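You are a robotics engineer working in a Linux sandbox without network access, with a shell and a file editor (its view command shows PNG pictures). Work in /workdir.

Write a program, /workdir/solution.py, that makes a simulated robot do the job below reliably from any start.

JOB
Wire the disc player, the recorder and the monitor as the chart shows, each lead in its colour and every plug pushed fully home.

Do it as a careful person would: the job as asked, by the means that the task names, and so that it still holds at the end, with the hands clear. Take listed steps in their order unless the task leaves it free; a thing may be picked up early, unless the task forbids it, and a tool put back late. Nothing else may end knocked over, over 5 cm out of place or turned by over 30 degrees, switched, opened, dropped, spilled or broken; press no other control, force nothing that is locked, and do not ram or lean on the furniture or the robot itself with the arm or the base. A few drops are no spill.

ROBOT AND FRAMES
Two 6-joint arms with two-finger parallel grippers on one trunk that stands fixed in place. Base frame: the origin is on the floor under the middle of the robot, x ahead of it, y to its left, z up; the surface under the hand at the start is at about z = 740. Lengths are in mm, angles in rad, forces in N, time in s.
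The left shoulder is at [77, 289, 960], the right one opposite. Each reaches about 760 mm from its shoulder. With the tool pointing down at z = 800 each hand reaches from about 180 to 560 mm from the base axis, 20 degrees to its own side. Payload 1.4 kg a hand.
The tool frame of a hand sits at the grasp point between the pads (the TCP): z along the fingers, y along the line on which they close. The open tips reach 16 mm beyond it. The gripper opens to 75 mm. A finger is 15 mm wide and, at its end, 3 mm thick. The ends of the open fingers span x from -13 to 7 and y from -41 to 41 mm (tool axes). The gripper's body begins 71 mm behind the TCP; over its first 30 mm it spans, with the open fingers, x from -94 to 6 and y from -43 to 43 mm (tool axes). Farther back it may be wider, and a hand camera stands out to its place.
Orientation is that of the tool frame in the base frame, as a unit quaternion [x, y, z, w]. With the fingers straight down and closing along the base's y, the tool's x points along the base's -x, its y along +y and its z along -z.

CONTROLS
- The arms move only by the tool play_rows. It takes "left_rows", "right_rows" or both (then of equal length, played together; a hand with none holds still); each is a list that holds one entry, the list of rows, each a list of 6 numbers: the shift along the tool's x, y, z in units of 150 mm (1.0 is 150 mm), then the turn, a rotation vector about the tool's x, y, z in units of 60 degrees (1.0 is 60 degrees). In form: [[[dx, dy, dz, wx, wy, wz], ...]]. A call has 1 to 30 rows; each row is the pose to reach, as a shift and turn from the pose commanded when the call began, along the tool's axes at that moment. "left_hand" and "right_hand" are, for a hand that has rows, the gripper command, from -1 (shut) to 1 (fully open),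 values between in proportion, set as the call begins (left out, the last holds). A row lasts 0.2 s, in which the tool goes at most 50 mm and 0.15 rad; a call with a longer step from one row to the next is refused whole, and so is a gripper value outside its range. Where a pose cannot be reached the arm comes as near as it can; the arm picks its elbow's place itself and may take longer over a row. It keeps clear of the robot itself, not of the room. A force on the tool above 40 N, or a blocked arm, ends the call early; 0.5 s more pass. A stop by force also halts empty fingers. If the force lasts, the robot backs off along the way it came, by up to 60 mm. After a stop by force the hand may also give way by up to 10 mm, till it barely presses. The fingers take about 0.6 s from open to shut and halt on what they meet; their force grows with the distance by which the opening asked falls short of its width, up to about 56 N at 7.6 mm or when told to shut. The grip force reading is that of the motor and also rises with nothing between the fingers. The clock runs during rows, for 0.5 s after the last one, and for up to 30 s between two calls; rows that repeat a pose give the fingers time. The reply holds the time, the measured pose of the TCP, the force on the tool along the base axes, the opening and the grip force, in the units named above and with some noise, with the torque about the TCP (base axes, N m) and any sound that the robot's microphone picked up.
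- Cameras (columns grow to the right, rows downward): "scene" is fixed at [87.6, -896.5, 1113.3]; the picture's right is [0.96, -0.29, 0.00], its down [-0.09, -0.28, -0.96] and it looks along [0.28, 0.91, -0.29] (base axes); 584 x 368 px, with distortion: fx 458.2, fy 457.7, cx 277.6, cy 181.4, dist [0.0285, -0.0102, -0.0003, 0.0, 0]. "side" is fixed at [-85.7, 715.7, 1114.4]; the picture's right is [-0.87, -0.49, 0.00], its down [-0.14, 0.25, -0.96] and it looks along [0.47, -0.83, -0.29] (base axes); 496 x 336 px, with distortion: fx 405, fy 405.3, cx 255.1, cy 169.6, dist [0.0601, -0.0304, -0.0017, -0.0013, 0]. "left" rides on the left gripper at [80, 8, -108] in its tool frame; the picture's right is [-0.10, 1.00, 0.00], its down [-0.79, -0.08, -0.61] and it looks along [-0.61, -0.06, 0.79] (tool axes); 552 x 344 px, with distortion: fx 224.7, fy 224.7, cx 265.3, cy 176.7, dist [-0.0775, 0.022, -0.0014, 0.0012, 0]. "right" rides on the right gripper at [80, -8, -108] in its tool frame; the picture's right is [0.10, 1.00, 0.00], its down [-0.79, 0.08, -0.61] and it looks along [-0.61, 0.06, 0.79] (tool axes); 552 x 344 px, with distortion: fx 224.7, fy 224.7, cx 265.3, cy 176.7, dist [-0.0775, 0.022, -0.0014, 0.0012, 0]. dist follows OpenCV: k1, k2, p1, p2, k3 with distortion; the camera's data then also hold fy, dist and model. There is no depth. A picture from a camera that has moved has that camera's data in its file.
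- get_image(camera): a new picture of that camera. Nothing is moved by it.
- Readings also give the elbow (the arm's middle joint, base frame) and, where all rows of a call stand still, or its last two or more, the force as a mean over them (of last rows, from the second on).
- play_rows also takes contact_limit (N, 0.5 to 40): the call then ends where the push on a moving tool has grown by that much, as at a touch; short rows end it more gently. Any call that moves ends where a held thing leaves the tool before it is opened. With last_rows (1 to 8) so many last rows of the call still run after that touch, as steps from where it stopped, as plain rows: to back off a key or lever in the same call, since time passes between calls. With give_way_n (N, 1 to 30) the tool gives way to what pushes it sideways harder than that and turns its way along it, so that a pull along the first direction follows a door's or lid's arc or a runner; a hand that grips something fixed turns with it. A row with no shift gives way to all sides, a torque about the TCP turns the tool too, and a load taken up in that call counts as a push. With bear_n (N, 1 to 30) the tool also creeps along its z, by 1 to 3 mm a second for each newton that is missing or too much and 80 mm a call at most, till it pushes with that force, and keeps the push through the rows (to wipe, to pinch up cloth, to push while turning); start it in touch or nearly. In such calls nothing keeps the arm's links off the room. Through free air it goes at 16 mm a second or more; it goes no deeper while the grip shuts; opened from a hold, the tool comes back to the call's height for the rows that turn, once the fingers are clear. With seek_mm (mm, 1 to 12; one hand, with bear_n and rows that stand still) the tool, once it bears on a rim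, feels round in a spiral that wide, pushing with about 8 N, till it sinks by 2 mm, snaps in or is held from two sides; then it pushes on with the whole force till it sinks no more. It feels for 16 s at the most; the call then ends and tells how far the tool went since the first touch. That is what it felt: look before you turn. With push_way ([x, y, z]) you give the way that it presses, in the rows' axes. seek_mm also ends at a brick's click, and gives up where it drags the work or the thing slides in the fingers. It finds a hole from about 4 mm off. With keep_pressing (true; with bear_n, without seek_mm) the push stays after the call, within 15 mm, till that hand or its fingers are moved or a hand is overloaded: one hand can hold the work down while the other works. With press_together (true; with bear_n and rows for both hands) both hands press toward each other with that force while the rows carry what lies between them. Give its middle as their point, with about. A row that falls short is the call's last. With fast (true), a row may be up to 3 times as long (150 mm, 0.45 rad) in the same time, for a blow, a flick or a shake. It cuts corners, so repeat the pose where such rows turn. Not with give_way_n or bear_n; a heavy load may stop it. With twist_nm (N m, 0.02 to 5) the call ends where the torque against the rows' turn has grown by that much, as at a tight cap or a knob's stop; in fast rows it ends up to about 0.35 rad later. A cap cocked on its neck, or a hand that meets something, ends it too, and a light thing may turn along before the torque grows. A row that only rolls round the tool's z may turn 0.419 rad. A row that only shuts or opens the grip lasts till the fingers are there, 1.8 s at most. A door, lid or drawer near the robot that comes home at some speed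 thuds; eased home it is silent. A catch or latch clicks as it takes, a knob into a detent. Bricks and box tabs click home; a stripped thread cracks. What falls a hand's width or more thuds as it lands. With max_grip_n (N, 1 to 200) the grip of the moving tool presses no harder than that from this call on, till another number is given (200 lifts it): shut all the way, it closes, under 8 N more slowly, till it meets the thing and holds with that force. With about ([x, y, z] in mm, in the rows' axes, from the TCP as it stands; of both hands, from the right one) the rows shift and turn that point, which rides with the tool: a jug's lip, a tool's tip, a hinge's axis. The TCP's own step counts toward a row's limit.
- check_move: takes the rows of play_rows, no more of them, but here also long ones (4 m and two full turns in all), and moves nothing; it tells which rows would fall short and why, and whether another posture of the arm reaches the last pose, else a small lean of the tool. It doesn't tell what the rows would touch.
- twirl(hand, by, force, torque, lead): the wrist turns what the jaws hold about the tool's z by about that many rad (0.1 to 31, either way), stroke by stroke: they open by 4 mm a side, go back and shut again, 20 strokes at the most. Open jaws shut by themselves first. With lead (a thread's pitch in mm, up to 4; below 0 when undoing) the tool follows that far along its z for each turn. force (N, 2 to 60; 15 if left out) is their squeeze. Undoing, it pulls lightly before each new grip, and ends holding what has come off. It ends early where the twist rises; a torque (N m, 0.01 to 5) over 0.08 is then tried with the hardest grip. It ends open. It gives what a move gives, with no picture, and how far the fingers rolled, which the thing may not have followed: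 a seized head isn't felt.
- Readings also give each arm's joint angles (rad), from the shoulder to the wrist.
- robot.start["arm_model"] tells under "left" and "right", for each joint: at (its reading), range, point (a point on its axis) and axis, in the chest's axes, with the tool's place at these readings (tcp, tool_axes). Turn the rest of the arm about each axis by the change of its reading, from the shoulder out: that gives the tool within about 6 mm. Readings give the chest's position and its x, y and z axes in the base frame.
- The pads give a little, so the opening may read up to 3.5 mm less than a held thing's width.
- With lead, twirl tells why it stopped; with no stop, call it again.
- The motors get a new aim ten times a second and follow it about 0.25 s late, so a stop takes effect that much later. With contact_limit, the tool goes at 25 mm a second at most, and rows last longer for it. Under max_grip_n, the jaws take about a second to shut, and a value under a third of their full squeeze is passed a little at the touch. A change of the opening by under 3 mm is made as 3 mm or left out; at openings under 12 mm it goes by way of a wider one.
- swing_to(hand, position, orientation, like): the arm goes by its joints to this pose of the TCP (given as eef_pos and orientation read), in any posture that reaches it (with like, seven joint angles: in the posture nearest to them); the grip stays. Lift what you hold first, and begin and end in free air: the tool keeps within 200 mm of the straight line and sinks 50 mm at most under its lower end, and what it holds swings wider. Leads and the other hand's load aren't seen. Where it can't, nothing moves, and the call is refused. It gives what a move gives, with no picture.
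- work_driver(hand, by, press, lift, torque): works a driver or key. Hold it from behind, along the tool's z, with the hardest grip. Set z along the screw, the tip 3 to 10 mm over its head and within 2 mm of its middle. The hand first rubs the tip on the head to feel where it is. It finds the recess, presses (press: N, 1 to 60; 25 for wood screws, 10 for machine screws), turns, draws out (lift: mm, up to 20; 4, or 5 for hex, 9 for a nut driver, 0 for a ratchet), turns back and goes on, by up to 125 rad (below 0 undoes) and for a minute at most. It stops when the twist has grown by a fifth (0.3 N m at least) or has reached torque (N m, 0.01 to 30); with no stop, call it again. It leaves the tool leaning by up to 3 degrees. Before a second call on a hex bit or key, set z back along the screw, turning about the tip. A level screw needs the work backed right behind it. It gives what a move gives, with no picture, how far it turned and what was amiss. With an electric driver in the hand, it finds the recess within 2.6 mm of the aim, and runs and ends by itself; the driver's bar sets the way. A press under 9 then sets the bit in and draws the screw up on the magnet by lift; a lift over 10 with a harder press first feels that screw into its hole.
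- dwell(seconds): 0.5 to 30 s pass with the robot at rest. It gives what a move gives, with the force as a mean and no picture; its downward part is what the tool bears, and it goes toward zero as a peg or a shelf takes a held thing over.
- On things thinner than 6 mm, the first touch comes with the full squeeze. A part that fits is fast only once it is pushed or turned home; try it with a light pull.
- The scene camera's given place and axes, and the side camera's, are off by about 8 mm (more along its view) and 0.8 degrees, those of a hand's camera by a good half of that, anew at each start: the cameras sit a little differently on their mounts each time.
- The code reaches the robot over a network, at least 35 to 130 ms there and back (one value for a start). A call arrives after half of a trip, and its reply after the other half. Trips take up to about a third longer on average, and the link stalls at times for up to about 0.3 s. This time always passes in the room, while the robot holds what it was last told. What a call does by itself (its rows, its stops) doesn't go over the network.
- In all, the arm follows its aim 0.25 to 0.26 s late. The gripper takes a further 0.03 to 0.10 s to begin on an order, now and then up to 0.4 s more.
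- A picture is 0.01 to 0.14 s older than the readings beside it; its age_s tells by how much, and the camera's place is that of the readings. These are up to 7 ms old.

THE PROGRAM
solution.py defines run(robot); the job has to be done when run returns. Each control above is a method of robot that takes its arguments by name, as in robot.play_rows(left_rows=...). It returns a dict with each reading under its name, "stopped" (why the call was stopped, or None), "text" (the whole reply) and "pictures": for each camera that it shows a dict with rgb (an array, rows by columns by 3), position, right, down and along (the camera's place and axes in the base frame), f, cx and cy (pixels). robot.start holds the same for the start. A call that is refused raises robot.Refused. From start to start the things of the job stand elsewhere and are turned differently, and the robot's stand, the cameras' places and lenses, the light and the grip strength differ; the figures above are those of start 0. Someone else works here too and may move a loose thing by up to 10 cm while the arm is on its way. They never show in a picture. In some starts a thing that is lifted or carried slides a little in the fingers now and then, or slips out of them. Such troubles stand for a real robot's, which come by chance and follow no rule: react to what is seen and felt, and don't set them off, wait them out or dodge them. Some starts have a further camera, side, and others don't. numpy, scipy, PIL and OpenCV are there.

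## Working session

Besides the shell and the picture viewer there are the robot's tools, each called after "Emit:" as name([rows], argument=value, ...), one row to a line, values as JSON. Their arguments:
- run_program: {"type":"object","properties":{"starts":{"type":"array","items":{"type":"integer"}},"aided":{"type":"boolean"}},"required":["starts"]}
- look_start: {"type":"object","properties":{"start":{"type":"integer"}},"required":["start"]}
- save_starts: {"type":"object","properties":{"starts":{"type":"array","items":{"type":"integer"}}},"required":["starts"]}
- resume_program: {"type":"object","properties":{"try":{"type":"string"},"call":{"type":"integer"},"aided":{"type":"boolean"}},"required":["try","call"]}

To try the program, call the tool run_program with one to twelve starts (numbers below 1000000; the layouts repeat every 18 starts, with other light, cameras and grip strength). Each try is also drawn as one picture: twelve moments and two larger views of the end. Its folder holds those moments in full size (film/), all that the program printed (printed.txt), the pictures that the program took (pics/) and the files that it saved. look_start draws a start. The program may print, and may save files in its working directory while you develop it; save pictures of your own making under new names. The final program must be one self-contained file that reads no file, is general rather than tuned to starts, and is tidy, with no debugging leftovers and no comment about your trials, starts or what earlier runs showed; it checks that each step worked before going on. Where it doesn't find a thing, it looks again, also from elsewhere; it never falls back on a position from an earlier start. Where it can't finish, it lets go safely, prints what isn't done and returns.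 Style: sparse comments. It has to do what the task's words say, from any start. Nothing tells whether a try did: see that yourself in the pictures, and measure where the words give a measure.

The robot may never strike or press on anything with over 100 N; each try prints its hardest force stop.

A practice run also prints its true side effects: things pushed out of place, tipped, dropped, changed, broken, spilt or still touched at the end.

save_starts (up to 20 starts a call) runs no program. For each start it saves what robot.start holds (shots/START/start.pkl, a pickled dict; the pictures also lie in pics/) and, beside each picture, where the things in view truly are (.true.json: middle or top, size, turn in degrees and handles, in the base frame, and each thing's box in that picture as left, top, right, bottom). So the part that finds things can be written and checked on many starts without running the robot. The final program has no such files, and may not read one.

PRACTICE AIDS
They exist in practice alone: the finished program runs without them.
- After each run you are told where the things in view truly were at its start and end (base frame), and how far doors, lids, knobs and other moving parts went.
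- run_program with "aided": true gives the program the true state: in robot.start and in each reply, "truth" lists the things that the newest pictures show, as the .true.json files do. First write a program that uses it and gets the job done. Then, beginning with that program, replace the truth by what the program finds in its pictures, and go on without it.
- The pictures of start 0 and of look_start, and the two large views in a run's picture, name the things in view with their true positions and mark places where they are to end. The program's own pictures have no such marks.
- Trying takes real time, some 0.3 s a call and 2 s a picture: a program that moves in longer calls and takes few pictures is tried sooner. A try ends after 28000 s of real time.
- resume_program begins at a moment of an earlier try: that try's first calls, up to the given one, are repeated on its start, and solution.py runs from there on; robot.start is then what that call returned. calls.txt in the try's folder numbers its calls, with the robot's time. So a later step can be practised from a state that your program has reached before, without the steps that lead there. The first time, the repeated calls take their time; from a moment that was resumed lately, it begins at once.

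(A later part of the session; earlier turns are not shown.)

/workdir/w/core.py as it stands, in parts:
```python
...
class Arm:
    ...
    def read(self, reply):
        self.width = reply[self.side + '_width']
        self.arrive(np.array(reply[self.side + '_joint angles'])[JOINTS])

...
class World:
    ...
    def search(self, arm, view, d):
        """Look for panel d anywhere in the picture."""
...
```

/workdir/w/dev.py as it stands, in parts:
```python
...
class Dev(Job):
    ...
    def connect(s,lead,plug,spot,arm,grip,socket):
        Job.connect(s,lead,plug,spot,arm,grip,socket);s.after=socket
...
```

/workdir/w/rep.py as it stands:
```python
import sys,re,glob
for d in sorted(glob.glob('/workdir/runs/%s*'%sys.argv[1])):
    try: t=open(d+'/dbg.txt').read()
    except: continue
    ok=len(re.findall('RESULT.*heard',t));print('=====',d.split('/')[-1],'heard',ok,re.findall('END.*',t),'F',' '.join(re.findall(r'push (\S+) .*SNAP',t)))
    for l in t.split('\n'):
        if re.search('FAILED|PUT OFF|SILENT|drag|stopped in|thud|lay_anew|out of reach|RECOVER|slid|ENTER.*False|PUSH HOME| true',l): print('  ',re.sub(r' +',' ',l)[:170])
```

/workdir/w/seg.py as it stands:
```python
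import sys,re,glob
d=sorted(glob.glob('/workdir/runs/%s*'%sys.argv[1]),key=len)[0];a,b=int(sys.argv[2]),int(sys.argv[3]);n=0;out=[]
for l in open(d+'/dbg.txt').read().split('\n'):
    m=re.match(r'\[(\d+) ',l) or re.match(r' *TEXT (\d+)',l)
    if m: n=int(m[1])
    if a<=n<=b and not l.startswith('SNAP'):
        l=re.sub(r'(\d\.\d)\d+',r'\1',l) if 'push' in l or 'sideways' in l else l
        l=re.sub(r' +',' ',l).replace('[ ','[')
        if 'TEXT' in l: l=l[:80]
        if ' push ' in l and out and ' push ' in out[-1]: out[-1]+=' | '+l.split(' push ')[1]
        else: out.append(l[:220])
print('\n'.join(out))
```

Emit:
run_program(starts=[3,12,13,14,15,16], aided=true)

```text
start 3: the program ran to its end; ended at 776 s after 504 calls; force stops 0; side effects: none; picture: runs/039_start3/film.png
truly, at the start (base frame, mm): yellow lead middle [323.0, 314.0, 743.0]; yellow plug middle [433.0, 338.0, 746.0], turned -99.0 degrees; yellow plug middle [421.0, 259.0, 746.0], turned -99.0 degrees; white lead middle [309.0, 34.0, 743.0]; white plug middle [414.0, 64.0, 746.0], turned -96.0 degrees; white plug middle [407.0, -15.0, 746.0], turned -95.0 degrees; red lead middle [265.0, 132.0, 744.0]; red plug middle [376.0, 112.0, 746.0], turned -121.0 degrees; red plug middle [333.0, 45.0, 747.0], turned -121.0 degrees; black lead middle [281.0, -59.0, 743.0]; black plug middle [388.0, -65.0, 746.0], turned -115.0 degrees; black plug middle [354.0, -137.0, 746.0], turned -115.0 degrees; yellow lead middle [267.0, -389.0, 743.0]; yellow plug middle [369.0, -340.0, 746.0], turned -85.0 degrees; yellow plug middle [375.0, -420.0, 746.0], turned -85.0 degrees; white lead middle [343.0, -197.0, 743.0]
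truly, at the end (base frame, mm): yellow lead middle [395.0, 205.0, 763.0]; yellow plug middle [495.0, 287.0, 785.0], turned -90.0 degrees; yellow plug middle [486.0, 120.0, 785.0], turned -90.0 degrees; white lead middle [399.0, 163.0, 766.0]; white plug middle [495.0, 247.0, 785.0], turned -90.0 degrees; white plug middle [486.0, 80.0, 785.0], turned -90.0 degrees; red lead middle [395.0, 124.0, 763.0]; red plug middle [495.0, 207.0, 785.0], turned -90.0 degrees; red plug middle [486.0, 40.0, 785.0], turned -91.0 degrees; black lead middle [389.0, -227.0, 763.0]; black plug middle [484.0, -175.0, 785.0], turned -90.0 degrees; black plug middle [484.0, -275.0, 785.0], turned -90.0 degrees; yellow lead middle [399.0, -203.0, 770.0]; yellow plug middle [486.0, -90.0, 785.0], turned -90.0 degrees; yellow plug middle [486.0, -317.0, 785.0], turned -90.0 degrees; white lead middle [407.0, -241.0, 765.0]
Trying again: a cable lay beside a yellow plug

start 12: the program ran to its end; ended at 937 s after 582 calls; force stops 0; side effects: none; picture: runs/039_start12/film.png
truly, at the start (base frame, mm): yellow lead middle [358.0, 481.0, 743.0]; yellow plug middle [455.0, 539.0, 746.0], turned -80.0 degrees; yellow plug middle [469.0, 460.0, 746.0], turned -80.0 degrees; white lead middle [375.0, 175.0, 743.0]; white plug middle [464.0, 237.0, 746.0], turned -77.0 degrees; white plug middle [483.0, 160.0, 746.0], turned -76.0 degrees; red lead middle [315.0, 344.0, 743.0]; red plug middle [426.0, 328.0, 746.0], turned -119.0 degrees; red plug middle [387.0, 258.0, 746.0], turned -119.0 degrees; black lead middle [292.0, 156.0, 744.0]; black plug middle [394.0, 191.0, 747.0], turned -91.0 degrees; black plug middle [390.0, 112.0, 746.0], turned -93.0 degrees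; yellow lead middle [237.0, -143.0, 741.0]; yellow plug middle [337.0, -91.0, 747.0], turned -84.0 degrees; yellow plug middle [346.0, -170.0, 746.0], turned -83.0 degrees; white lead middle [352.0, -86.0, 743.0]
truly, at the end (base frame, mm): yellow lead middle [452.0, 356.0, 763.0]; yellow plug middle [549.0, 440.0, 785.0], turned -86.0 degrees; yellow plug middle [548.0, 276.0, 785.0], turned -92.0 degrees; white lead middle [456.0, 317.0, 766.0]; white plug middle [552.0, 401.0, 785.0], turned -86.0 degrees; white plug middle [546.0, 236.0, 785.0], turned -92.0 degrees; red lead middle [454.0, 278.0, 763.0]; red plug middle [555.0, 361.0, 785.0], turned -86.0 degrees; red plug middle [546.0, 196.0, 785.0], turned -92.0 degrees; black lead middle [437.0, -68.0, 763.0]; black plug middle [536.0, -19.0, 785.0], turned -92.0 degrees; black plug middle [525.0, -131.0, 785.0], turned -92.0 degrees; yellow lead middle [452.0, -51.0, 769.0]; yellow plug middle [541.0, 66.0, 785.0], turned -92.0 degrees; yellow plug middle [526.0, -173.0, 785.0], turned -92.0 degrees; white lead middle [460.0, -86.0, 765.0]
Trying again: a cable lay beside a black plug
Trying again: a cable lay beside a yellow plug

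start 13: the program ran to its end; ended at 1660 s after 966 calls; force stops 6, the hardest at 44 N; side effects: none; picture: runs/039_start13/film.png
truly, at the start (base frame, mm): yellow lead middle [261.0, 393.0, 743.0]; yellow plug middle [370.0, 424.0, 746.0], turned -95.0 degrees; yellow plug middle [363.0, 344.0, 746.0], turned -95.0 degrees; white lead middle [254.0, 123.0, 746.0]; white plug middle [355.0, 165.0, 747.0], turned -88.0 degrees; white plug middle [356.0, 85.0, 747.0], turned -89.0 degrees; red lead middle [332.0, 179.0, 744.0]; red plug middle [427.0, 242.0, 746.0], turned -78.0 degrees; red plug middle [441.0, 165.0, 746.0], turned -75.0 degrees; black lead middle [334.0, 88.0, 744.0]; black plug middle [441.0, 77.0, 746.0], turned -114.0 degrees; black plug middle [404.0, 8.0, 746.0], turned -118.0 degrees; yellow lead middle [295.0, -242.0, 743.0]; yellow plug middle [407.0, -250.0, 746.0], turned -115.0 degrees; yellow plug middle [373.0, -323.0, 746.0], turned -115.0 degrees; white lead middle [314.0, -117.0, 743.0]
truly, at the end (base frame, mm): yellow lead middle [434.0, 406.0, 772.0]; yellow plug middle [550.0, 453.0, 785.0], turned -94.0 degrees; yellow plug middle [516.0, 315.0, 785.0], turned -110.0 degrees; white lead middle [445.0, 360.0, 767.0]; white plug middle [547.0, 413.0, 785.0], turned -94.0 degrees; white plug middle [502.0, 278.0, 785.0], turned -110.0 degrees; red lead middle [431.0, 291.0, 770.0]; red plug middle [544.0, 373.0, 785.0], turned -93.0 degrees; red plug middle [488.0, 240.0, 785.0], turned -110.0 degrees; black lead middle [384.0, 144.0, 782.0]; black plug middle [433.0, 98.0, 759.0], turned -141.0 degrees; black plug middle [411.0, 40.0, 785.0], turned -110.0 degrees; yellow lead middle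 [375.0, 52.0, 772.0]; yellow plug middle [442.0, 119.0, 785.0], turned -110.0 degrees; yellow plug middle [428.0, -78.0, 785.0], turned -118.0 degrees; white lead middle [363.0, 88.0, 766.0]
Trying again: a cable lay beside a white plug
Trying again: a white plug would not go in
Trying again: a cable lay beside a white plug
Trying again: a cable lay beside a white plug
Trying again: a white plug sat askew in the fingers
Trying again: a white plug had moved
Trying again: a white plug sat askew in the fingers
Put off: a black plug lies out of reach
Trying again: a cable hung over a black plug
Trying again: a cable caught
Trying again: a cable caught
Trying again: a cable caught
Put off: a black plug lies out of reach
Put off: a white plug lies out of reach
Put off: a white plug lies out of reach
Put off: a black plug lies out of reach
Not done: no white plug in AUDIO IN of the monitor
Not done: no black plug in ANT IN of the monitor

start 14: the program ran to its end; ended at 908 s after 518 calls; force stops 0; side effects: none; picture: runs/039_start14/film.png
truly, at the start (base frame, mm): yellow lead middle [286.0, 409.0, 743.0]; yellow plug middle [398.0, 419.0, 746.0], turned -106.0 degrees; yellow plug middle [376.0, 342.0, 746.0], turned -106.0 degrees; white lead middle [334.0, 118.0, 743.0]; white plug middle [436.0, 158.0, 746.0], turned -89.0 degrees; white plug middle [436.0, 78.0, 746.0], turned -89.0 degrees; red lead middle [285.0, 268.0, 743.0]; red plug middle [393.0, 300.0, 746.0], turned -95.0 degrees; red plug middle [387.0, 220.0, 746.0], turned -94.0 degrees; black lead middle [362.0, -3.0, 743.0]; black plug middle [457.0, 46.0, 746.0], turned -84.0 degrees; black plug middle [465.0, -33.0, 746.0], turned -84.0 degrees; yellow lead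 middle [271.0, -256.0, 743.0]; yellow plug middle [364.0, -193.0, 746.0], turned -77.0 degrees; yellow plug middle [382.0, -271.0, 746.0], turned -77.0 degrees; white lead middle [268.0, -35.0, 743.0]
truly, at the end (base frame, mm): yellow lead middle [437.0, 312.0, 763.0]; yellow plug middle [563.0, 385.0, 784.0], turned -81.0 degrees; yellow plug middle [496.0, 221.0, 785.0], turned -89.0 degrees; white lead middle [444.0, 263.0, 764.0]; white plug middle [566.0, 346.0, 786.0], turned -83.0 degrees; white plug middle [496.0, 181.0, 785.0], turned -89.0 degrees; red lead middle [445.0, 242.0, 763.0]; red plug middle [573.0, 307.0, 785.0], turned -82.0 degrees; red plug middle [496.0, 141.0, 785.0], turned -90.0 degrees; black lead middle [436.0, -161.0, 767.0]; black plug middle [498.0, -74.0, 785.0], turned -89.0 degrees; black plug middle [534.0, -175.0, 785.0], turned -89.0 degrees; yellow lead middle [285.0, -270.0, 743.0]; yellow plug middle [391.0, -270.0, 746.0], turned -105.0 degrees; yellow plug middle [384.0, -285.0, 746.0], turned -81.0 degrees; white lead middle [439.0, -151.0, 772.0]
Trying again: a cable lay beside a white plug
Trying again: a white plug had moved
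Trying again: a white plug had moved
Trying again: a white plug had moved
Put off: a yellow plug was not found
Put off: a yellow plug was not found
Put off: a yellow plug was not found
Not done: no yellow plug in VIDEO OUT of the recorder
Not done: no yellow plug in VIDEO IN of the monitor

start 15: the program ran to its end; ended at 1294 s after 902 calls; force stops 1, the hardest at 46 N; side effects: none; picture: runs/039_start15/film.png
truly, at the start (base frame, mm): yellow lead middle [288.0, 301.0, 743.0]; yellow plug middle [394.0, 342.0, 746.0], turned -88.0 degrees; yellow plug middle [391.0, 261.0, 747.0], turned -90.0 degrees; white lead middle [299.0, 150.0, 744.0]; white plug middle [407.0, 166.0, 746.0], turned -103.0 degrees; white plug middle [388.0, 88.0, 747.0], turned -103.0 degrees; red lead middle [392.0, 255.0, 743.0]; red plug middle [476.0, 331.0, 746.0], turned -69.0 degrees; red plug middle [505.0, 256.0, 746.0], turned -69.0 degrees; black lead middle [362.0, 64.0, 743.0]; black plug middle [464.0, 96.0, 746.0], turned -94.0 degrees; black plug middle [458.0, 16.0, 746.0], turned -94.0 degrees; yellow lead middle [342.0, -277.0, 743.0]; yellow plug middle [433.0, -210.0, 746.0], turned -75.0 degrees; yellow plug middle [454.0, -288.0, 746.0], turned -75.0 degrees; white lead middle [385.0, -125.0, 743.0]
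truly, at the end (base frame, mm): yellow lead middle [455.0, 309.0, 762.0]; yellow plug middle [538.0, 390.0, 785.0], turned -88.0 degrees; yellow plug middle [565.0, 232.0, 785.0], turned -94.0 degrees; white lead middle [457.0, 264.0, 765.0]; white plug middle [539.0, 351.0, 785.0], turned -89.0 degrees; white plug middle [561.0, 193.0, 785.0], turned -94.0 degrees; red lead middle [456.0, 237.0, 760.0]; red plug middle [540.0, 311.0, 785.0], turned -89.0 degrees; red plug middle [559.0, 152.0, 785.0], turned -94.0 degrees; black lead middle [459.0, -119.0, 761.0]; black plug middle [543.0, -62.0, 785.0], turned -94.0 degrees; black plug middle [562.0, -177.0, 785.0], turned -94.0 degrees; yellow lead middle [477.0, -97.0, 772.0]; yellow plug middle [551.0, 23.0, 785.0], turned -93.0 degrees; yellow plug middle [561.0, -219.0, 785.0], turned -94.0 degrees; white lead middle [479.0, -137.0, 765.0]
Trying again: a red plug would not go in
Trying again: a red plug would not go in
Trying again: a cable lay beside a white plug
Trying again: a cable caught
Trying again: a cable caught
Trying again: a cable caught

start 16: the program ran to its end; ended at 824 s after 540 calls; force stops 0; side effects: none; picture: runs/039_start16/film.png
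truly, at the start (base frame, mm): yellow lead middle [287.0, 332.0, 743.0]; yellow plug middle [382.0, 393.0, 746.0], turned -79.0 degrees; yellow plug middle [398.0, 314.0, 746.0], turned -79.0 degrees; white lead middle [311.0, 124.0, 743.0]; white plug middle [419.0, 137.0, 746.0], turned -104.0 degrees; white plug middle [399.0, 60.0, 746.0], turned -104.0 degrees; red lead middle [353.0, 230.0, 743.0]; red plug middle [459.0, 267.0, 746.0], turned -91.0 degrees; red plug middle [457.0, 187.0, 746.0], turned -91.0 degrees; black lead middle [336.0, -88.0, 743.0]; black plug middle [404.0, -5.0, 746.0], turned -61.0 degrees; black plug middle [442.0, -75.0, 746.0], turned -61.0 degrees; yellow lead middle [374.0, -282.0, 743.0]; yellow plug middle [487.0, -290.0, 746.0], turned -115.0 degrees; yellow plug middle [453.0, -362.0, 746.0], turned -115.0 degrees; white lead middle [323.0, -218.0, 744.0]
truly, at the end (base frame, mm): yellow lead middle [425.0, 259.0, 764.0]; yellow plug middle [540.0, 334.0, 785.0], turned -88.0 degrees; yellow plug middle [502.0, 171.0, 785.0], turned -90.0 degrees; white lead middle [430.0, 215.0, 765.0]; white plug middle [541.0, 294.0, 785.0], turned -88.0 degrees; white plug middle [502.0, 131.0, 785.0], turned -89.0 degrees; red lead middle [431.0, 192.0, 763.0]; red plug middle [541.0, 254.0, 785.0], turned -88.0 degrees; red plug middle [503.0, 91.0, 785.0], turned -90.0 degrees; black lead middle [429.0, -186.0, 759.0]; black plug middle [503.0, -124.0, 785.0], turned -89.0 degrees; black plug middle [534.0, -225.0, 785.0], turned -90.0 degrees; yellow lead middle [437.0, -158.0, 768.0]; yellow plug middle [504.0, -39.0, 785.0], turned -89.0 degrees; yellow plug middle [535.0, -267.0, 785.0], turned -90.0 degrees; white lead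 middle [450.0, -206.0, 759.0]
Trying again: a black lead was missed
Trying again: a black lead was missed
Trying again: a cable caught
Trying again: a cable caught
Trying again: a cable caught
```

```bash
cd /workdir && python3 w/rep.py 039
```

```text
===== 039_start12 heard 12 ['END t 1277 calls 582'] F 11 11 19 13 17 19 15 19 17 15 21 21
   [155 #40] drag [ -1. -6.8 -12.2]
   [156 #40] ENTER white (2, 'AUDIO IN') (0, 0) -2.0 False
   [278 #63] drag [ 3.3 -0.4 -0.3]
   [279 #63] true [519.0, -131.0, 785.0] tilt -1 yaw -1.0
   [297 #67] FAILED a cable lay beside a black plug
   [303 #68] next lay_anew <black 384 121 82° w1.66> <black 381 75 90° w0.00> left [180. 28.] (<black 431 -28 117° w0.00>, <black 413 14 109° w0.00>)
   [342 #75] drag [ 0.7 -0.7 -0.2]
   [343 #75] true [528.0, -25.0, 785.0] tilt -1 yaw 1.0
   [389 #84] next lay_anew <white 506 180 -46° w1.16> <white 476 214 -52° w0.00> left [ 0. 28.] (<white 448 249 -55° w0.00>, <white 477 214 -49° w0.00>)
   [430 #91] slid 12.1 [12.9 0.2 0.4]
   [481 #102] FAILED a cable lay beside a yellow plug
   [487 #103] next lay_anew <yellow 454 -93 -34° w2.82> <yellow 345 -105 58° w0.00> right [ 0. 28.] (<yellow 377 -136 78° w0.00>, <yellow 474 -87 -13° w0.00>)
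   [497 #104] next lay_anew <yellow 478 -68 28° w2.82> False right [ 0. 28.] (<yellow 448 -65 0° w0.00>, <yellow 448 -65 0° w0.00>)
   [536 #112] drag [-0.3 0.7 0.3]
   [537 #112] true [528.0, 66.0, 785.0] tilt -3 yaw -2.0
   [550 #113] slid 1.0 [ 7.8 -0.1 1.8]
   [560 #114] slid 0.3 [ 7.6 -0. 3.9]
===== 039_start13 heard 9 ['END t 3085 calls 966'] F 19 11 21 15 17 15 11 11 11 15
   [64 #17] RESULT (0, 'LEFT OUT') SILENT
   [75 #19] slid 14.6 [ 9.6 -0.5 2. ]
   [85 #20] slid 16.7 [13.6 -0.4 1.9]
   [91 #20] PUSH HOME (0, 'LEFT OUT') True
   [104 #24] FAILED a cable lay beside a white plug
   [108 #25] next lay_anew <white 321 90 -96° w1.39> <white 342 183 -110° w0.00> left [180. 28.] (<white 424 263 -132° w0.00>, <white 369 185 -118° w0.00>)
   [119 #26] next lay_anew <white 354 190 -131° w1.39> <white 387 222 -134° w0.00> left [180. 28.] (<white 401 264 -117° w0.00>, <white 379 225 -114° w0.00>)
    TEXT 189 stopped in row 2 (left hand): the arm was blocked; the commanded pose is now the measured one ['stopped in row 2 (left hand): the arm was blocked; the commanded
   [191 #36] slid 0.3 [12.4 -0.1 0.6]
   [198 #37] slid 9.9 [16.7 0.1 2.6]
    TEXT 205 stopped in row 2 (left hand): the arm was blocked (hand on something outside); the commanded pose is now the measured one ['stopped in row 2 (left hand): the ar
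   [207 #38] slid 2.8 [10.2 -0.2 0.2]
    TEXT 215 stopped in row 2 (left hand): the arm was blocked; the commanded pose is now the measured one ['stopped in row 2 (left hand): the arm was blocked; the commanded
   [217 #39] slid 0.1 [10.8 -0.1 3.8]
   [224 #39] FAILED a white plug would not go in
   [257 #45] drag [5.5 1.1 0.9]
   [271 #46] slid 0.4 [ 7.4 -0. 1.3]
   [300 #53] drag [ 3.7 -0.5 0.1]
   [301 #53] true [504.0, 155.0, 784.0] tilt 2 yaw -5.0
   [317 #55] next lay_anew <red 504 195 -37° w1.95> <red 467 222 -34° w0.00> left [ 0. 28.] (<red 464 267 -63° w0.00>, <red 483 225 -66° w0.00>)
   [486 #90] slid 0.1 [ 9.4 -0. 1. ]
   [517 #97] drag [-0.8 -1.3 -9. ]
   [518 #97] true [513.0, 194.0, 785.0] tilt 0 yaw -4.0
   [518 #97] ENTER white (1, 'AUDIO OUT') (0, 0) -0.9 False
   [549 #104] FAILED a cable lay beside a white plug
   [555 #106] next lay_anew <white 400 -175 -47° w0.81> False right [ 0. 28.] (<white 384 -161 0° w0.00>, <white 384 -161 0° w0.00>)
   [560 #108] FAILED a cable lay beside a white plug
   [566 #110] next lay_anew <white 400 -175 -46° w0.81> False right [ 0. 28.] (<white 384 -161 0° w0.00>, <white 384 -161 0° w0.00>)
   [597 #118] FAILED a white plug sat askew in the fingers
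   [608 #121] FAILED a white plug had moved
   [626 #126] FAILED a white plug sat askew in the fingers
   [632 #127] next lay_anew <white 434 -133 46° w0.81> <white 392 -142 -57° w0.00> right [180. 0.] (<white 387 -97 -109° w0.00>, <white 419 -125 -6° w0.00>)
   [668 #134] drag [-0.2 2.1 3.3]
   [669 #134] true [485.0, -60.0, 792.0] tilt -17 yaw -18.0
   [683 #134] RESULT (1, 'ANT OUT') SILENT
    TEXT 688 None ["left hand out of reach, approached as far as the arm can: row 1 (row 1: the arm can't take that pose from this posture; short by 13.0 mm and 0.017 rad)"]
   [690 #135] PUSH HOME (1, 'ANT OUT') False
   [697 #137] RECOVER 2 True (np.float64(476.42147120219283), np.float64(-165.314892953301), np.float64(-0.23142773826654195), np.float64(786.200698024517))
   [699 #138] RECOVER 1 True (np.float64(535.9226575125654), np.float64(225.17079208757102), np.float64(-0.1760283140042973), np.float64(786.2576954997324))
   [699 #138] RECOVER 2 True (np.float64(494.0221866362888), np.float64(-130.91865635379645), np.float64(-0.3202894615034536), np.float64(786.2844774583889))
   [699 #138] PUT OFF a black plug lies out of reach
    TEXT 702 stopped in row 14 (left hand): the force on the tool passed its limit at 41 N (the readings are from after the stop); the commanded pose is now the measured one
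   [707 #141] RECOVER 1 True (np.float64(524.0821696468313), np.float64(233.88239579813194), np.float64(-0.24125814383167646), np.float64(786.221529562707))
   [707 #141] RECOVER 2 True (np.float64(497.47909940883085), np.float64(-133.90791582055826), np.float64(-0.40390536366206026), np.float64(786.2173633104446))
    TEXT 708 stopped in row 11 (left hand): the force on the tool passed its limit at 41 N (the readings are from after the stop); the commanded pose is now the measured one
   [709 #142] RECOVER 0 False (np.float64(564.0332648771507), np.float64(349.2205421477588), np.float64(0.11487307655740962), np.float64(786.0742638454932))
    TEXT 710 stopped in row 10 (left hand): the force on the tool passed its limit at 44 N (the readings are from after the stop); the commanded pose is now the measured one
   [711 #143] RECOVER 0 False (np.float64(564.0332648771507), np.float64(349.2205421477588), np.float64(0.11487307655740962), np.float64(786.0742638454932))
   [711 #143] RECOVER 1 True (np.float64(538.316792324673), np.float64(255.9087867251985), np.float64(-0.3593736197397225), np.float64(786.0756058982452))
   [711 #143] RECOVER 2 True (np.float64(470.8928719714567), np.float64(-103.26548495045206), np.float64(-0.5067877623439805), np.float64(786.0773638185527))
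    TEXT 712 stopped in row 14 (left hand): the force on the tool passed its limit at 44 N (the readings are from after the stop); the commanded pose is now the measured one
   [714 #144] RECOVER 1 False (np.float64(538.2279539476732), np.float64(255.68735215567787), np.float64(-0.35775990084680215), np.float64(786.0773638185527))
   [714 #144] RECOVER 2 False (np.float64(470.8928719714567), np.float64(-103.26548495045206), np.float64(-0.5067877623439805), np.float64(786.0773638185527))
   [717 #145] RECOVER 1 False (np.float64(538.2279539476732), np.float64(255.68735215567787), np.float64(-0.35775990084680215), np.float64(786.0773638185527))
   [717 #145] RECOVER 2 True (np.float64(451.2930794859949), np.float64(-74.16434424991704), np.float64(-0.5497927422431733), np.float64(786.0992714524413))
   [721 #146] FAILED a cable hung over a black plug
   [726 #147] RECOVER 1 True (np.float64(542.0208333864705), np.float64(282.3085429815222), np.float64(-0.40979485000036237), np.float64(786.0749510984283))
   [726 #147] RECOVER 2 True (np.float64(455.59309921837735), np.float64(-72.17259447573907), np.float64(-0.5466891281112362), np.float64(786.0765591910359))
   [726 #147] next lay_anew <black 344 169 -126° w0.00> <black 372 205 -131° w0.00> left [0. 0.] (<black 346 242 -90° w0.00>, <black 349 196 -84° w0.00>)
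   [739 #149] RECOVER 0 False (np.float64(564.1195788203873), np.float64(349.17802947729064), np.float64(0.11475566384508418), np.float64(786.0954144455746))
   [751 #151] FAILED a cable caught
   [759 #153] RECOVER 0 False (np.float64(564.1678091063882), np.float64(349.1384209802586), np.float64(0.11469331478165919), np.float64(786.0782821031966))
    TEXT 783 stopped in row 2 (left hand): the force on the tool passed its limit at 40 N (the readings are from after the stop); the commanded pose is now the measured one 
   [791 #159] FAILED a cable caught
    TEXT 792 None ['left hand out of reach, approached as far as the arm can: row 23 (row 23: joint 4 at its end (1 is at the shoulder); short by 14.0 mm and 0.122 rad)']
   [801 #161] RECOVER 0 False (np.float64(564.1862599795363), np.float64(349.21193410579673), np.float64(0.11482622269162569), np.float64(786.1461765761977))
    TEXT 830 stopped in row 3 (left hand): the arm was blocked (hand on something outside); the commanded pose is now the measured one ['stopped in row 3 (left hand): the ar
   [835 #168] FAILED a cable caught
   [843 #170] RECOVER 0 False (np.float64(564.1838845326023), np.float64(349.4080985524713), np.float64(0.11505876060524972), np.float64(786.2228275539313))
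   [847 #172] next lay_anew <black 291 190 -98° w0.00> <black 312 225 -173° w0.00> left [180. 0.] (<black 316 269 -157° w0.00>, <black 306 230 -82° w0.00>)
   [857 #173] RECOVER 0 False (np.float64(564.1878457373427), np.float64(349.41924174212573), np.float64(0.11505945663236031), np.float64(786.2303536889735))
   [859 #174] RECOVER 0 False (np.float64(564.1841247976282), np.float64(349.43431132540275), np.float64(0.1150782149459451), np.float64(786.2366515102725))
    TEXT 870 stopped in row 2 (left hand): the force on the tool passed its limit at 40 N (the readings are from after the stop); the commanded pose is now the measured one 
   [896 #181] drag [-3.3 0. -1.1]
   [897 #181] true [403.0, 42.0, 784.0] tilt -2 yaw -24.0
   [907 #182] slid 0.3 [-3.9 -0.7 -1.7]
    TEXT 915 stopped in row 2 (left hand): the arm was blocked; the commanded pose is now the measured one ['stopped in row 2 (left hand): the arm was blocked; the commanded
   [917 #183] slid 0.4 [-3.4 -0.6 -3.6]
   [928 #186] RECOVER 0 False (np.float64(564.2466182900253), np.float64(349.3244857973885), np.float64(0.11483261386474264), np.float64(786.3167397841501))
   [928 #186] PUT OFF a black plug lies out of reach
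   [930 #187] PUT OFF a white plug lies out of reach
   [944 #193] PUT OFF a white plug lies out of reach
   [955 #197] PUT OFF a black plug lies out of reach
===== 039_start14 heard 8 ['END t 1134 calls 518'] F 13 19 15 17 21 15 11 17
   [59 #17] RESULT (0, 'RIGHT OUT') SILENT
   [68 #18] PUSH HOME (0, 'RIGHT OUT') False
   [75 #20] RECOVER 0 True (np.float64(531.7878899808153), np.float64(376.92115234240987), np.float64(0.12464193349937903), np.float64(785.2696189667481))
   [132 #32] drag [-4.9 0.1 -9. ]
   [133 #32] true [514.0, 340.0, 774.0] tilt -3 yaw 8.0
   [133 #32] ENTER white (0, 'LEFT OUT') (0, 0) -5.0 False
   [148 #35] slid 0.1 [25.9 -5.2 -0.1]
   [158 #35] RESULT (0, 'LEFT OUT') SILENT
   [164 #36] PUSH HOME (0, 'LEFT OUT') False
   [171 #38] RECOVER 0 True (np.float64(558.6932792441771), np.float64(379.61693176010357), np.float64(0.15342680656154878), np.float64(785.3578188322172))
   [171 #38] RECOVER 1 True (np.float64(503.0832898074339), np.float64(216.14025223896462), np.float64(0.0014743599055097479), np.float64(785.3627811152365))
   [292 #64] drag [ 3.5 0.2 -0.9]
   [293 #64] true [528.0, -175.0, 785.0] tilt -1 yaw 1.0
   [330 #71] drag [ 2.1 -0.4 -0.6]
   [331 #71] true [490.0, -74.0, 784.0] tilt -1 yaw 2.0
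   [349 #76] FAILED a cable lay beside a white plug
   [355 #78] next lay_anew <white 395 218 128° w1.70> False left [180. 0.] (<white 359 121 40° w0.00>, <white 359 121 40° w0.00>)
   [358 #79] FAILED a white plug had moved
   [365 #81] FAILED a white plug had moved
   [373 #84] FAILED a white plug had moved
   [379 #86] next lay_anew <white 393 -102 37° w1.70> <white 322 -150 26° w0.00> right [ 0. 28.] (<white 349 -262 73° w0.00>, <white 361 -177 85° w0.00>)
   [462 #105] PUT OFF a yellow plug was not found
   [484 #115] PUT OFF a yellow plug was not found
   [506 #125] PUT OFF a yellow plug was not found
===== 039_start15 heard 12 ['END t 1983 calls 902'] F 11 17 17 21 13 10.5 21 19 17 13 23 15
    TEXT 221 stopped in row 5 (left hand): the held thing left the tool; the commanded pose is now the measured one ['stopped in row 5 (left hand): the held thing left the t
   [221 #55] drag [ 9. -3.3 -4. ]
   [222 #55] true [540.0, 311.0, 785.0] tilt 0 yaw 1.0
   [233 #56] slid 12.6 [15.8 -3.6 5.2]
   [243 #57] slid 0.7 [16.4 -4.1 5.3]
    TEXT 251 stopped in row 2 (left hand): the arm was blocked (hand on something outside); the commanded pose is now the measured one ['stopped in row 2 (left hand): the ar
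   [253 #58] slid 0.1 [11.2 -4.1 3.5]
   [258 #59] slid 0.4 [19.3 -4.5 7. ]
   [278 #63] drag [16.9 2.3 9.2]
   [279 #63] true [540.0, 311.0, 785.0] tilt 0 yaw 1.0
   [279 #63] ENTER red (1, 'RIGHT IN') (0, 0) 16.3 False
   [280 #63] FAILED a red plug would not go in
   [306 #69] drag [6.8 0.4 0. ]
   [318 #70] slid 1.0 [ 9.4 0. -1.2]
   [328 #71] slid 0.5 [12.7 0.1 -0.9]
   [338 #72] slid 5.7 [ 7.4 0.3 -1.5]
   [348 #73] slid 0.5 [10. 0.1 0.4]
   [375 #77] slid 1.0 [ 8.7 0.2 -1. ]
   [385 #78] slid 0.2 [10.6 0.2 -0.7]
   [395 #79] slid 8.0 [ 6. 0.2 -1.3]
   [405 #80] slid 0.3 [7.6 0.1 0.3]
   [409 #80] FAILED a red plug would not go in
   [438 #86] drag [-3. 1.3 -9.8]
   [439 #86] true [546.0, 156.0, 777.0] tilt -10 yaw -7.0
   [439 #86] ENTER red (1, 'RIGHT IN') (0, 0) -3.6 False
   [450 #88] drag [ 5.1 0.6 -1.8]
   [485 #95] drag [ 4.2 -1.6 -0.7]
   [486 #95] true [556.0, -177.0, 786.0] tilt -1 yaw -3.0
   [522 #102] drag [ 2.2 -1.7 -1. ]
   [523 #102] true [537.0, -62.0, 785.0] tilt -1 yaw -3.0
   [575 #113] FAILED a cable lay beside a white plug
   [579 #114] next lay_anew <white 429 190 -40° w2.17> <white 360 256 -51° w0.00> left [ 0. 28.] (<white 334 368 -73° w0.00>, <white 373 281 -62° w0.00>)
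   [642 #126] FAILED a cable caught
    TEXT 643 stopped in row 10 (right hand): the force on the tool passed its limit at 46 N (the readings are from after the stop); the commanded pose is now the measured on
   [679 #132] FAILED a cable caught
   [718 #139] drag [ -2.9 -1.4 -10.8]
   [719 #139] true [548.0, -219.0, 773.0] tilt -5 yaw -4.0
   [719 #139] ENTER yellow (2, 'VIDEO IN') (0, 0) -3.4 False
   [789 #149] drag [ 9.8 -0.8 -9. ]
   [790 #149] true [540.0, 23.0, 780.0] tilt 11 yaw -5.0
   [790 #149] ENTER yellow (1, 'VIDEO OUT') (0, 0) 6.7 False
   [804 #151] drag [ 0.4 -5.7 -8.6]
   [805 #151] true [537.0, 20.0, 779.0] tilt 11 yaw -6.0
   [805 #151] ENTER yellow (1, 'VIDEO OUT') (0, 2.2) -0.5 False
   [827 #153] drag [ 0.6 1. -7.1]
   [828 #153] true [537.0, 28.0, 779.0] tilt 12 yaw -6.0
   [828 #153] ENTER yellow (1, 'VIDEO OUT') (1.7, 0) 0.4 False
   [840 #155] drag [ 1.4 -5.1 -7. ]
   [841 #155] true [537.0, 19.0, 778.0] tilt 12 yaw -6.0
   [841 #155] ENTER yellow (1, 'VIDEO OUT') (-1.7, 0) -0.9 False
   [844 #155] FAILED a cable caught
   [850 #156] next lay_anew <yellow 446 -195 -38° w1.47> <yellow 401 -172 28° w0.00> right [ 0. 28.] (<yellow 361 -193 58° w0.00>, <yellow 412 -191 -8° w0.00>)
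===== 039_start16 heard 12 ['END t 1232 calls 540'] F 21 11 17 11 15 11 11 21 23 21 9 15
   [223 #52] drag [ -0.5 -1.6 -10.4]
   [224 #52] true [489.0, 89.0, 775.0] tilt -1 yaw 0.0
   [224 #52] ENTER red (1, 'RIGHT IN') (0, 0) -1.7 False
   [343 #75] drag [ 3. -0.2 -1.7]
   [344 #75] true [497.0, -124.0, 785.0] tilt -1 yaw 1.0
   [365 #79] FAILED a black lead was missed
   [377 #82] FAILED a black lead was missed
   [381 #83] next lay_anew <black 450 -111 69° w1.52> <black 421 -181 61° w0.00> right [ 0. 28.] (<black 464 -287 95° w0.00>, <black 450 -213 103° w0.00>)
   [386 #83] FAILED a cable caught
   [390 #84] next lay_anew <black 462 -126 64° w1.52> <black 438 -176 64° w0.00> right [ 0. 28.] (<black 438 -256 83° w0.00>, <black 444 -201 83° w0.00>)
   [395 #84] FAILED a cable caught
   [402 #86] next lay_anew <black 465 -132 68° w1.52> <black 437 -191 51° w0.00> right [ 0. 28.] (<black 454 -269 77° w0.00>, <black 454 -204 94° w0.00>)
   [407 #86] FAILED a cable caught
   [411 #87] next lay_anew <black 477 -139 61° w1.52> <black 454 -179 61° w0.00> right [ 0. 28.] (<black 450 -259 81° w0.00>, <black 457 -214 81° w0.00>)
   [446 #93] drag [ 3.6 -0.5 -0.5]
   [447 #93] true [528.0, -225.0, 786.0] tilt -1 yaw 0.0
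   [522 #109] slid 0.4 [8.5 0. 1.1]
===== 039_start3 heard 12 ['END t 1052 calls 504'] F 13 13 21 21 17 21 15 11 17 17 11 19
   [263 #63] drag [-2.3 1.9 -8.7]
   [264 #63] true [481.0, 249.0, 776.0] tilt -2 yaw 0.0
   [264 #63] ENTER white (0, 'LEFT OUT') (0, 0) -2.7 False
   [346 #80] drag [ 3.5 0.3 -0.9]
   [347 #80] true [478.0, -275.0, 785.0] tilt -1 yaw 0.0
   [380 #88] drag [-0.9 -0.1 -0.6]
   [381 #88] true [476.0, -175.0, 784.0] tilt -1 yaw 1.0
   [429 #99] FAILED a cable lay beside a yellow plug
   [433 #100] next lay_anew <yellow 341 -284 -73° w1.67> <yellow 311 -193 -73° w0.00> right [0. 0.] (<yellow 277 -83 -73° w0.00>, <yellow 306 -175 -73° w0.00>)
   [444 #101] next lay_anew <yellow 295 -167 -87° w1.67> False right [0. 0.] (<yellow 341 -161 0° w0.00>, <yellow 341 -161 0° w0.00>)
```

```bash
cd /workdir && python3 w/seg.py 039_start14 36 172 | cut -c1-420; echo; python3 w/seg.py 039_start13 36 95 | cut -c1-420
```

```text
[39 #15] tip 0.25
[44 #17] aim [-7.6 -0. 0.5]
[46 #17] push 3 0.0 0.0 [4.1 -0. 0.4]  | 6 0.0 0.0 [7.5 -0.2 0.9]  | 9 0.0 0.0 [9.4 -0.4 1.7] 
[48 #17] ENTER red (0, 'RIGHT OUT') (0, 0) 9.4 True
[49 #17] push 11 0 0.0 [10. -0.1 1.9]  | 13 0 0.0 [10.1 -0.1 2.5]  | 15 0 0.0 [9.9 -0.1 2.1]  | 17 0.0 0.0 [25.4 -6.7 5.6]  | -2 0.0 0.0 [30. -2.3 3.6]  | -4 0.0 0.0 [28.5 -2.6 2. ]  | -6 0.0 -0.0 [28.9 -2.8 1.6]  | -7 0.0 0.0 [26.1 -1.3 0. ]  | -8 0.0 0.0 [25.1 -0.6 -1.2] 
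[59 #17] RESULT (0, 'RIGHT OUT') SILENT
[66 #18] push 11 0 0.0 [10.6 -2.8 0.8]  | 13 0 0.0 [16.9 -6.7 1.6] 
[68 #18] PUSH HOME (0, 'RIGHT OUT') False
[75 #20] RECOVER 0 True (np.float64(531.7878899808153), np.float64(376.92115234240987), np.float64(0.12464193349937903), np.float64(785.2696189667481))
[75 #20] refind [<red 395 190 -52° w0.76>]
[75 #20] next connect <red 395 190 -52° w2.45> False left [0. 28.] ((1, 'RIGHT IN'),)
[77 #21] seen [<red 398 188 -53° w0.73>]
[77 #21] shift [-10.6 27.1 0. ]
[81 #22] seen [<red 398 188 -53° w0.54>]
[81 #22] fouling 0
[83 #22] held [-0.2 -0.4 12. ] 11.2
[87 #23] tip -1.25
[95 #25] aim [-6.7 -0.3 1. ] [-5.3 1. -1.1] [-3.2 0.6 0.8] [-3.5 -1. 1.1]
[96 #25] aim [-5.8 0.4 0.3]
[98 #25] push 3 0.0 0.0 [4.4 0.8 0.7]  | 6 0.0 0.0 [7.3 1.1 0.4]  | 9 0.0 0.0 [8.9 0.6 0.9] 
[100 #25] ENTER red (1, 'RIGHT IN') (0, 0) 8.9 True
[101 #25] push 11 0 0.0 [11.8 0.5 1.4] 
 TEXT 102 None ['heard: snap']
[102 #25] push 13 0 0.0 [12.2 1.1 1.4] SNAP
[103 #25] RESULT (1, 'RIGHT IN') heard
[106 #26] order [('white', 0), ('yellow', 0), ('black', 1), ('white', 1), ('yellow', 1)] 1.4267823516278062
[106 #26] ==== lead white ((0, 'LEFT OUT'), (1, 'LEFT IN')) t 222
[108 #27] refind [<white 421 74 2° w0.71>, <white 354 -1 2° w0.60>, <white 422 154 -2° w0.41>, <white 354 -80 0° w0.37>]
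[108 #27] next connect <white 422 154 -2° w2.21> False left [0. 28.] ((0, 'LEFT OUT'),)
[110 #28] seen [<white 421 154 1° w0.46>]
[110 #28] shift [-2.1 8. 0. ]
[114 #29] seen [<white 421 154 -0° w0.51>]
[114 #29] fouling 0
[115 #29] move left [416.1 154.3 754.9] err [6.3 -1.2 5.3]
[116 #29] held [8. 1.2 10.7] 11.6
[122 #30] tip -2.0
[127 #32] aim [-6.9 0.1 -0.4]
[129 #32] push 3 0.0 0.0 [-5.4 0.9 -3.1]  | 6 0.0 0.0 [-5.3 0.5 -1.9]  | 9 0.0 0.0 [-5. 0.7 -1.1] 
[132 #32] move left [512. 335.5 791. ] err [-6.7 -0.7 -2.5]
[132 #32] drag [-4.9 0.1 -9. ]
[133 #32] true [514.0, 340.0, 774.0] tilt -3 yaw 8.0
[133 #32] ENTER white (0, 'LEFT OUT') (0, 0) -5.0 False
[139 #34] aim [-6.2 -0.3 -0.1]
[141 #34] push 3 0.0 0.0 [2.5 0. -0.3]  | 6 0.0 0.0 [3.7 0.9 -0.6]  | 9 0.0 0.0 [7.5 0.6 0.4] 
[143 #34] ENTER white (0, 'LEFT OUT') (0, 2.2) 7.5 True
[144 #34] push 11 0 0.0 [8.2 0.5 0.6]  | 13 0 0.0 [11.7 -0.9 1.4]  | 15 0 0.0 [17.4 -3. 2.2] 
[148 #35] slid 0.1 [25.9 -5.2 -0.1]
[149 #35] push 11 0 -0.0 [25.9 -5. 2.2]  | 13 0 -0.0 [25.2 -5.4 1.9]  | 15 0 -0.0 [34.2 -5.5 3.3]  | -2 0.0 0.0 [43.6 -4. 0.1]  | -4 0.0 0.0 [41.2 -3.4 -2. ]  | -6 0.0 -0.0 [41.8 -3. -2. ]  | -7 0.0 0.0 [35.9 -1.3 -3.1]  | -8 0.0 0.0 [36.4 -1. -3.6] 
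[158 #35] RESULT (0, 'LEFT OUT') SILENT
[164 #36] PUSH HOME (0, 'LEFT OUT') False
[171 #38] RECOVER 0 True (np.float64(558.6932792441771), np.float64(379.61693176010357), np.float64(0.15342680656154878), np.float64(785.3578188322172))
[171 #38] RECOVER 1 True (np.float64(503.0832898074339), np.float64(216.14025223896462), np.float64(0.0014743599055097479), np.float64(785.3627811152365))
[171 #38] refind [<white 436 96 -79° w0.65>, <white 354 -0 3° w0.49>, <white 352 -81 3° w0.45>, <white 636 595 -165° w0.06>]
[171 #38] next connect <white 436 96 -79° w1.49> False left [0. 28.] ((1, 'LEFT IN'),)

[36 #14] held [-1.6 -2.2 12.3] 11.5
[42 #15] tip -1.75
[49 #17] aim [-7.5 0.7 1. ] [-8.5 -0.4 -1.6] [-6.1 0.4 -0.5]
[51 #17] push 3 0.0 0.0 [3.2 0.5 0.8]  | 6 0.0 0.0 [4.8 0.1 0.8]  | 9 0.0 0.0 [7.1 0.2 1. ] 
[53 #17] ENTER white (0, 'LEFT OUT') (0, 0) 7.1 True
[54 #17] push 11 0 0.0 [8.8 0.3 1.6]  | 13 0 0.0 [8.6 0.3 1.7]  | 15 0 0.0 [9.1 -0.4 1.5]  | 17 0.0 0.0 [20.1 -7.7 2.7]  | -2 0.0 0.0 [25.1 -5.3 0.2]  | -4 0.0 0.0 [23.4 -4.8 -0.7]  | -6 0.0 -0.0 [23.5 -4.8 -0.4]  | -7 0.0 0.0 [19.9 -2.6 -3.2]  | -8 0.0 0.0 [19.3 -1.7 -2.1] 
[64 #17] RESULT (0, 'LEFT OUT') SILENT
[71 #18] push 11 0 0.0 [10.8 0. 2.8]  | 13 0 0.0 [11.3 -0.3 3.1]  | 15 0 0.0 [19.1 -5.1 3.6] 
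[75 #19] slid 14.6 [9.6 -0.5 2. ]
[76 #19] push 11 1 -0.0 [9.5 -0.7 3.1]  | 13 3 -0.0 [9.7 -1.5 3.9]  | 15 5 -0.0 [9.5 -1.5 4.8]  | 17 7 -0.0 [13.1 -2.6 5.4]  | 19 9 -0.0 [12.6 -2.6 5.3]  | 21 11 -0.0 [13.2 -2.7 6.9]  | 23 13 -0.0 [11.7 -2.7 6.9]  | 25 15 -0.0 [16.5 -3.2 7.9] 
[85 #20] slid 16.7 [13.6 -0.4 1.9]
[86 #20] push 11 2 0.0 [15.2 -0.5 -0.1]  | 13 4 0.0 [14.9 -0.5 0.2]  | 15 6 0.0 [14.3 -0.2 0.9]  | 17 8 0.0 [14.5 -0.3 1.3] 
 TEXT 90 None ['heard: snap']
[90 #20] push 19 10 0.0 [19.6 -0.9 2.1] SNAP
[91 #20] PUSH HOME (0, 'LEFT OUT') True
```

```bash
cd /workdir && cat > w/r3.py <<'E'
import sys,re,glob,collections
T=collections.defaultdict(dict);runs=[]
for a in sys.argv[1:]:
  for d in sorted(glob.glob('/workdir/runs/%s*'%a)):
    try: t=open(d+'/dbg.txt').read().split('\n')
    except: continue
    r=d.split('/')[-1].replace('start','');runs.append(r);last=None
    for l in t:
        m=re.search(r'next connect.*(left|right)',l)
        if m: side=m[1][0];last=None
        m=re.search(r'push (\S+) (\S+) .*SNAP',l)
        if m and not last: last='%s/%.0f%s'%(m[1],float(m[2]),side)
        m=re.search(r"RESULT (\(.*\))",l)
        if m: T[m[1]][r]=last or 'silent'
print(' '*18,*['%8s'%r for r in runs])
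for k in sorted(T): print('%-18s'%k,*['%8s'%T[k].get(r,'') for r in runs])
E
python3 w/r3.py 039 028
```

```text
                     039_12   039_13   039_14   039_15   039_16    039_3    028_0    028_1    028_2    028_4    028_5    028_6
(0, 'LEFT OUT')       17/0l   silent   silent    17/0l    17/0l    15/0l    12/2l    12/2l    14/4l             16/6l    14/4l
(0, 'RIGHT OUT')      11/0l    15/6l   silent    13/0l    15/0l    13/0l    12/2l    12/2l    16/6l    16/6l    12/2l   silent
(0, 'VIDEO OUT')      19/2l    15/6l    17/0l    17/0l    21/4l    21/4l    12/2l    16/6l    12/2l    14/4l    12/2l    18/9l
(1, 'ANT OUT')        19/2r    15/1l    15/0r    19/8r    23/6r    17/0r    16/5r    16/5r   28/19r    18/7r    16/5r    18/7r
(1, 'AUDIO OUT')      19/2l    11/0r    11/0r    11/0r    21/4r    21/4r    18/7r     9/0r   20/10r    14/3r    14/3r    18/7r
(1, 'LEFT IN')        15/0l    11/0l    19/2l    13/2l    11/0l    11/0l     9/0l    18/7l    18/7l             16/5l   24/14l
(1, 'RIGHT IN')       11/0l    21/7l    13/0l  10.5/0l    11/0l    13/0l    12/1l    12/1r    12/1l    12/1l    12/1l    12/1l
(1, 'VIDEO IN')       17/0l    17/3l    15/0l    21/4l    11/0l    17/0l    18/7l    14/3l    12/1l    12/1l    18/7l   24/14l
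(1, 'VIDEO OUT')      21/6l    11/0r             15/4r     9/0r    11/0r   silent    18/7r    14/3r    16/5r    16/5r    14/3r
(2, 'ANT IN')         15/0r             21/4r    21/4r    21/4r    17/0r    18/5r    18/5r    18/5r    22/9r    20/7r    16/2r
(2, 'AUDIO IN')       13/0r             17/0r    17/0r    11/0r    21/4r    16/2r    14/0r    12/0r    12/0r    20/7r    18/5r
(2, 'VIDEO IN')       21/4r    11/0r             23/6r    15/0r    19/2r    14/0r    16/2r   silent    14/0r    18/5r    14/0r
```

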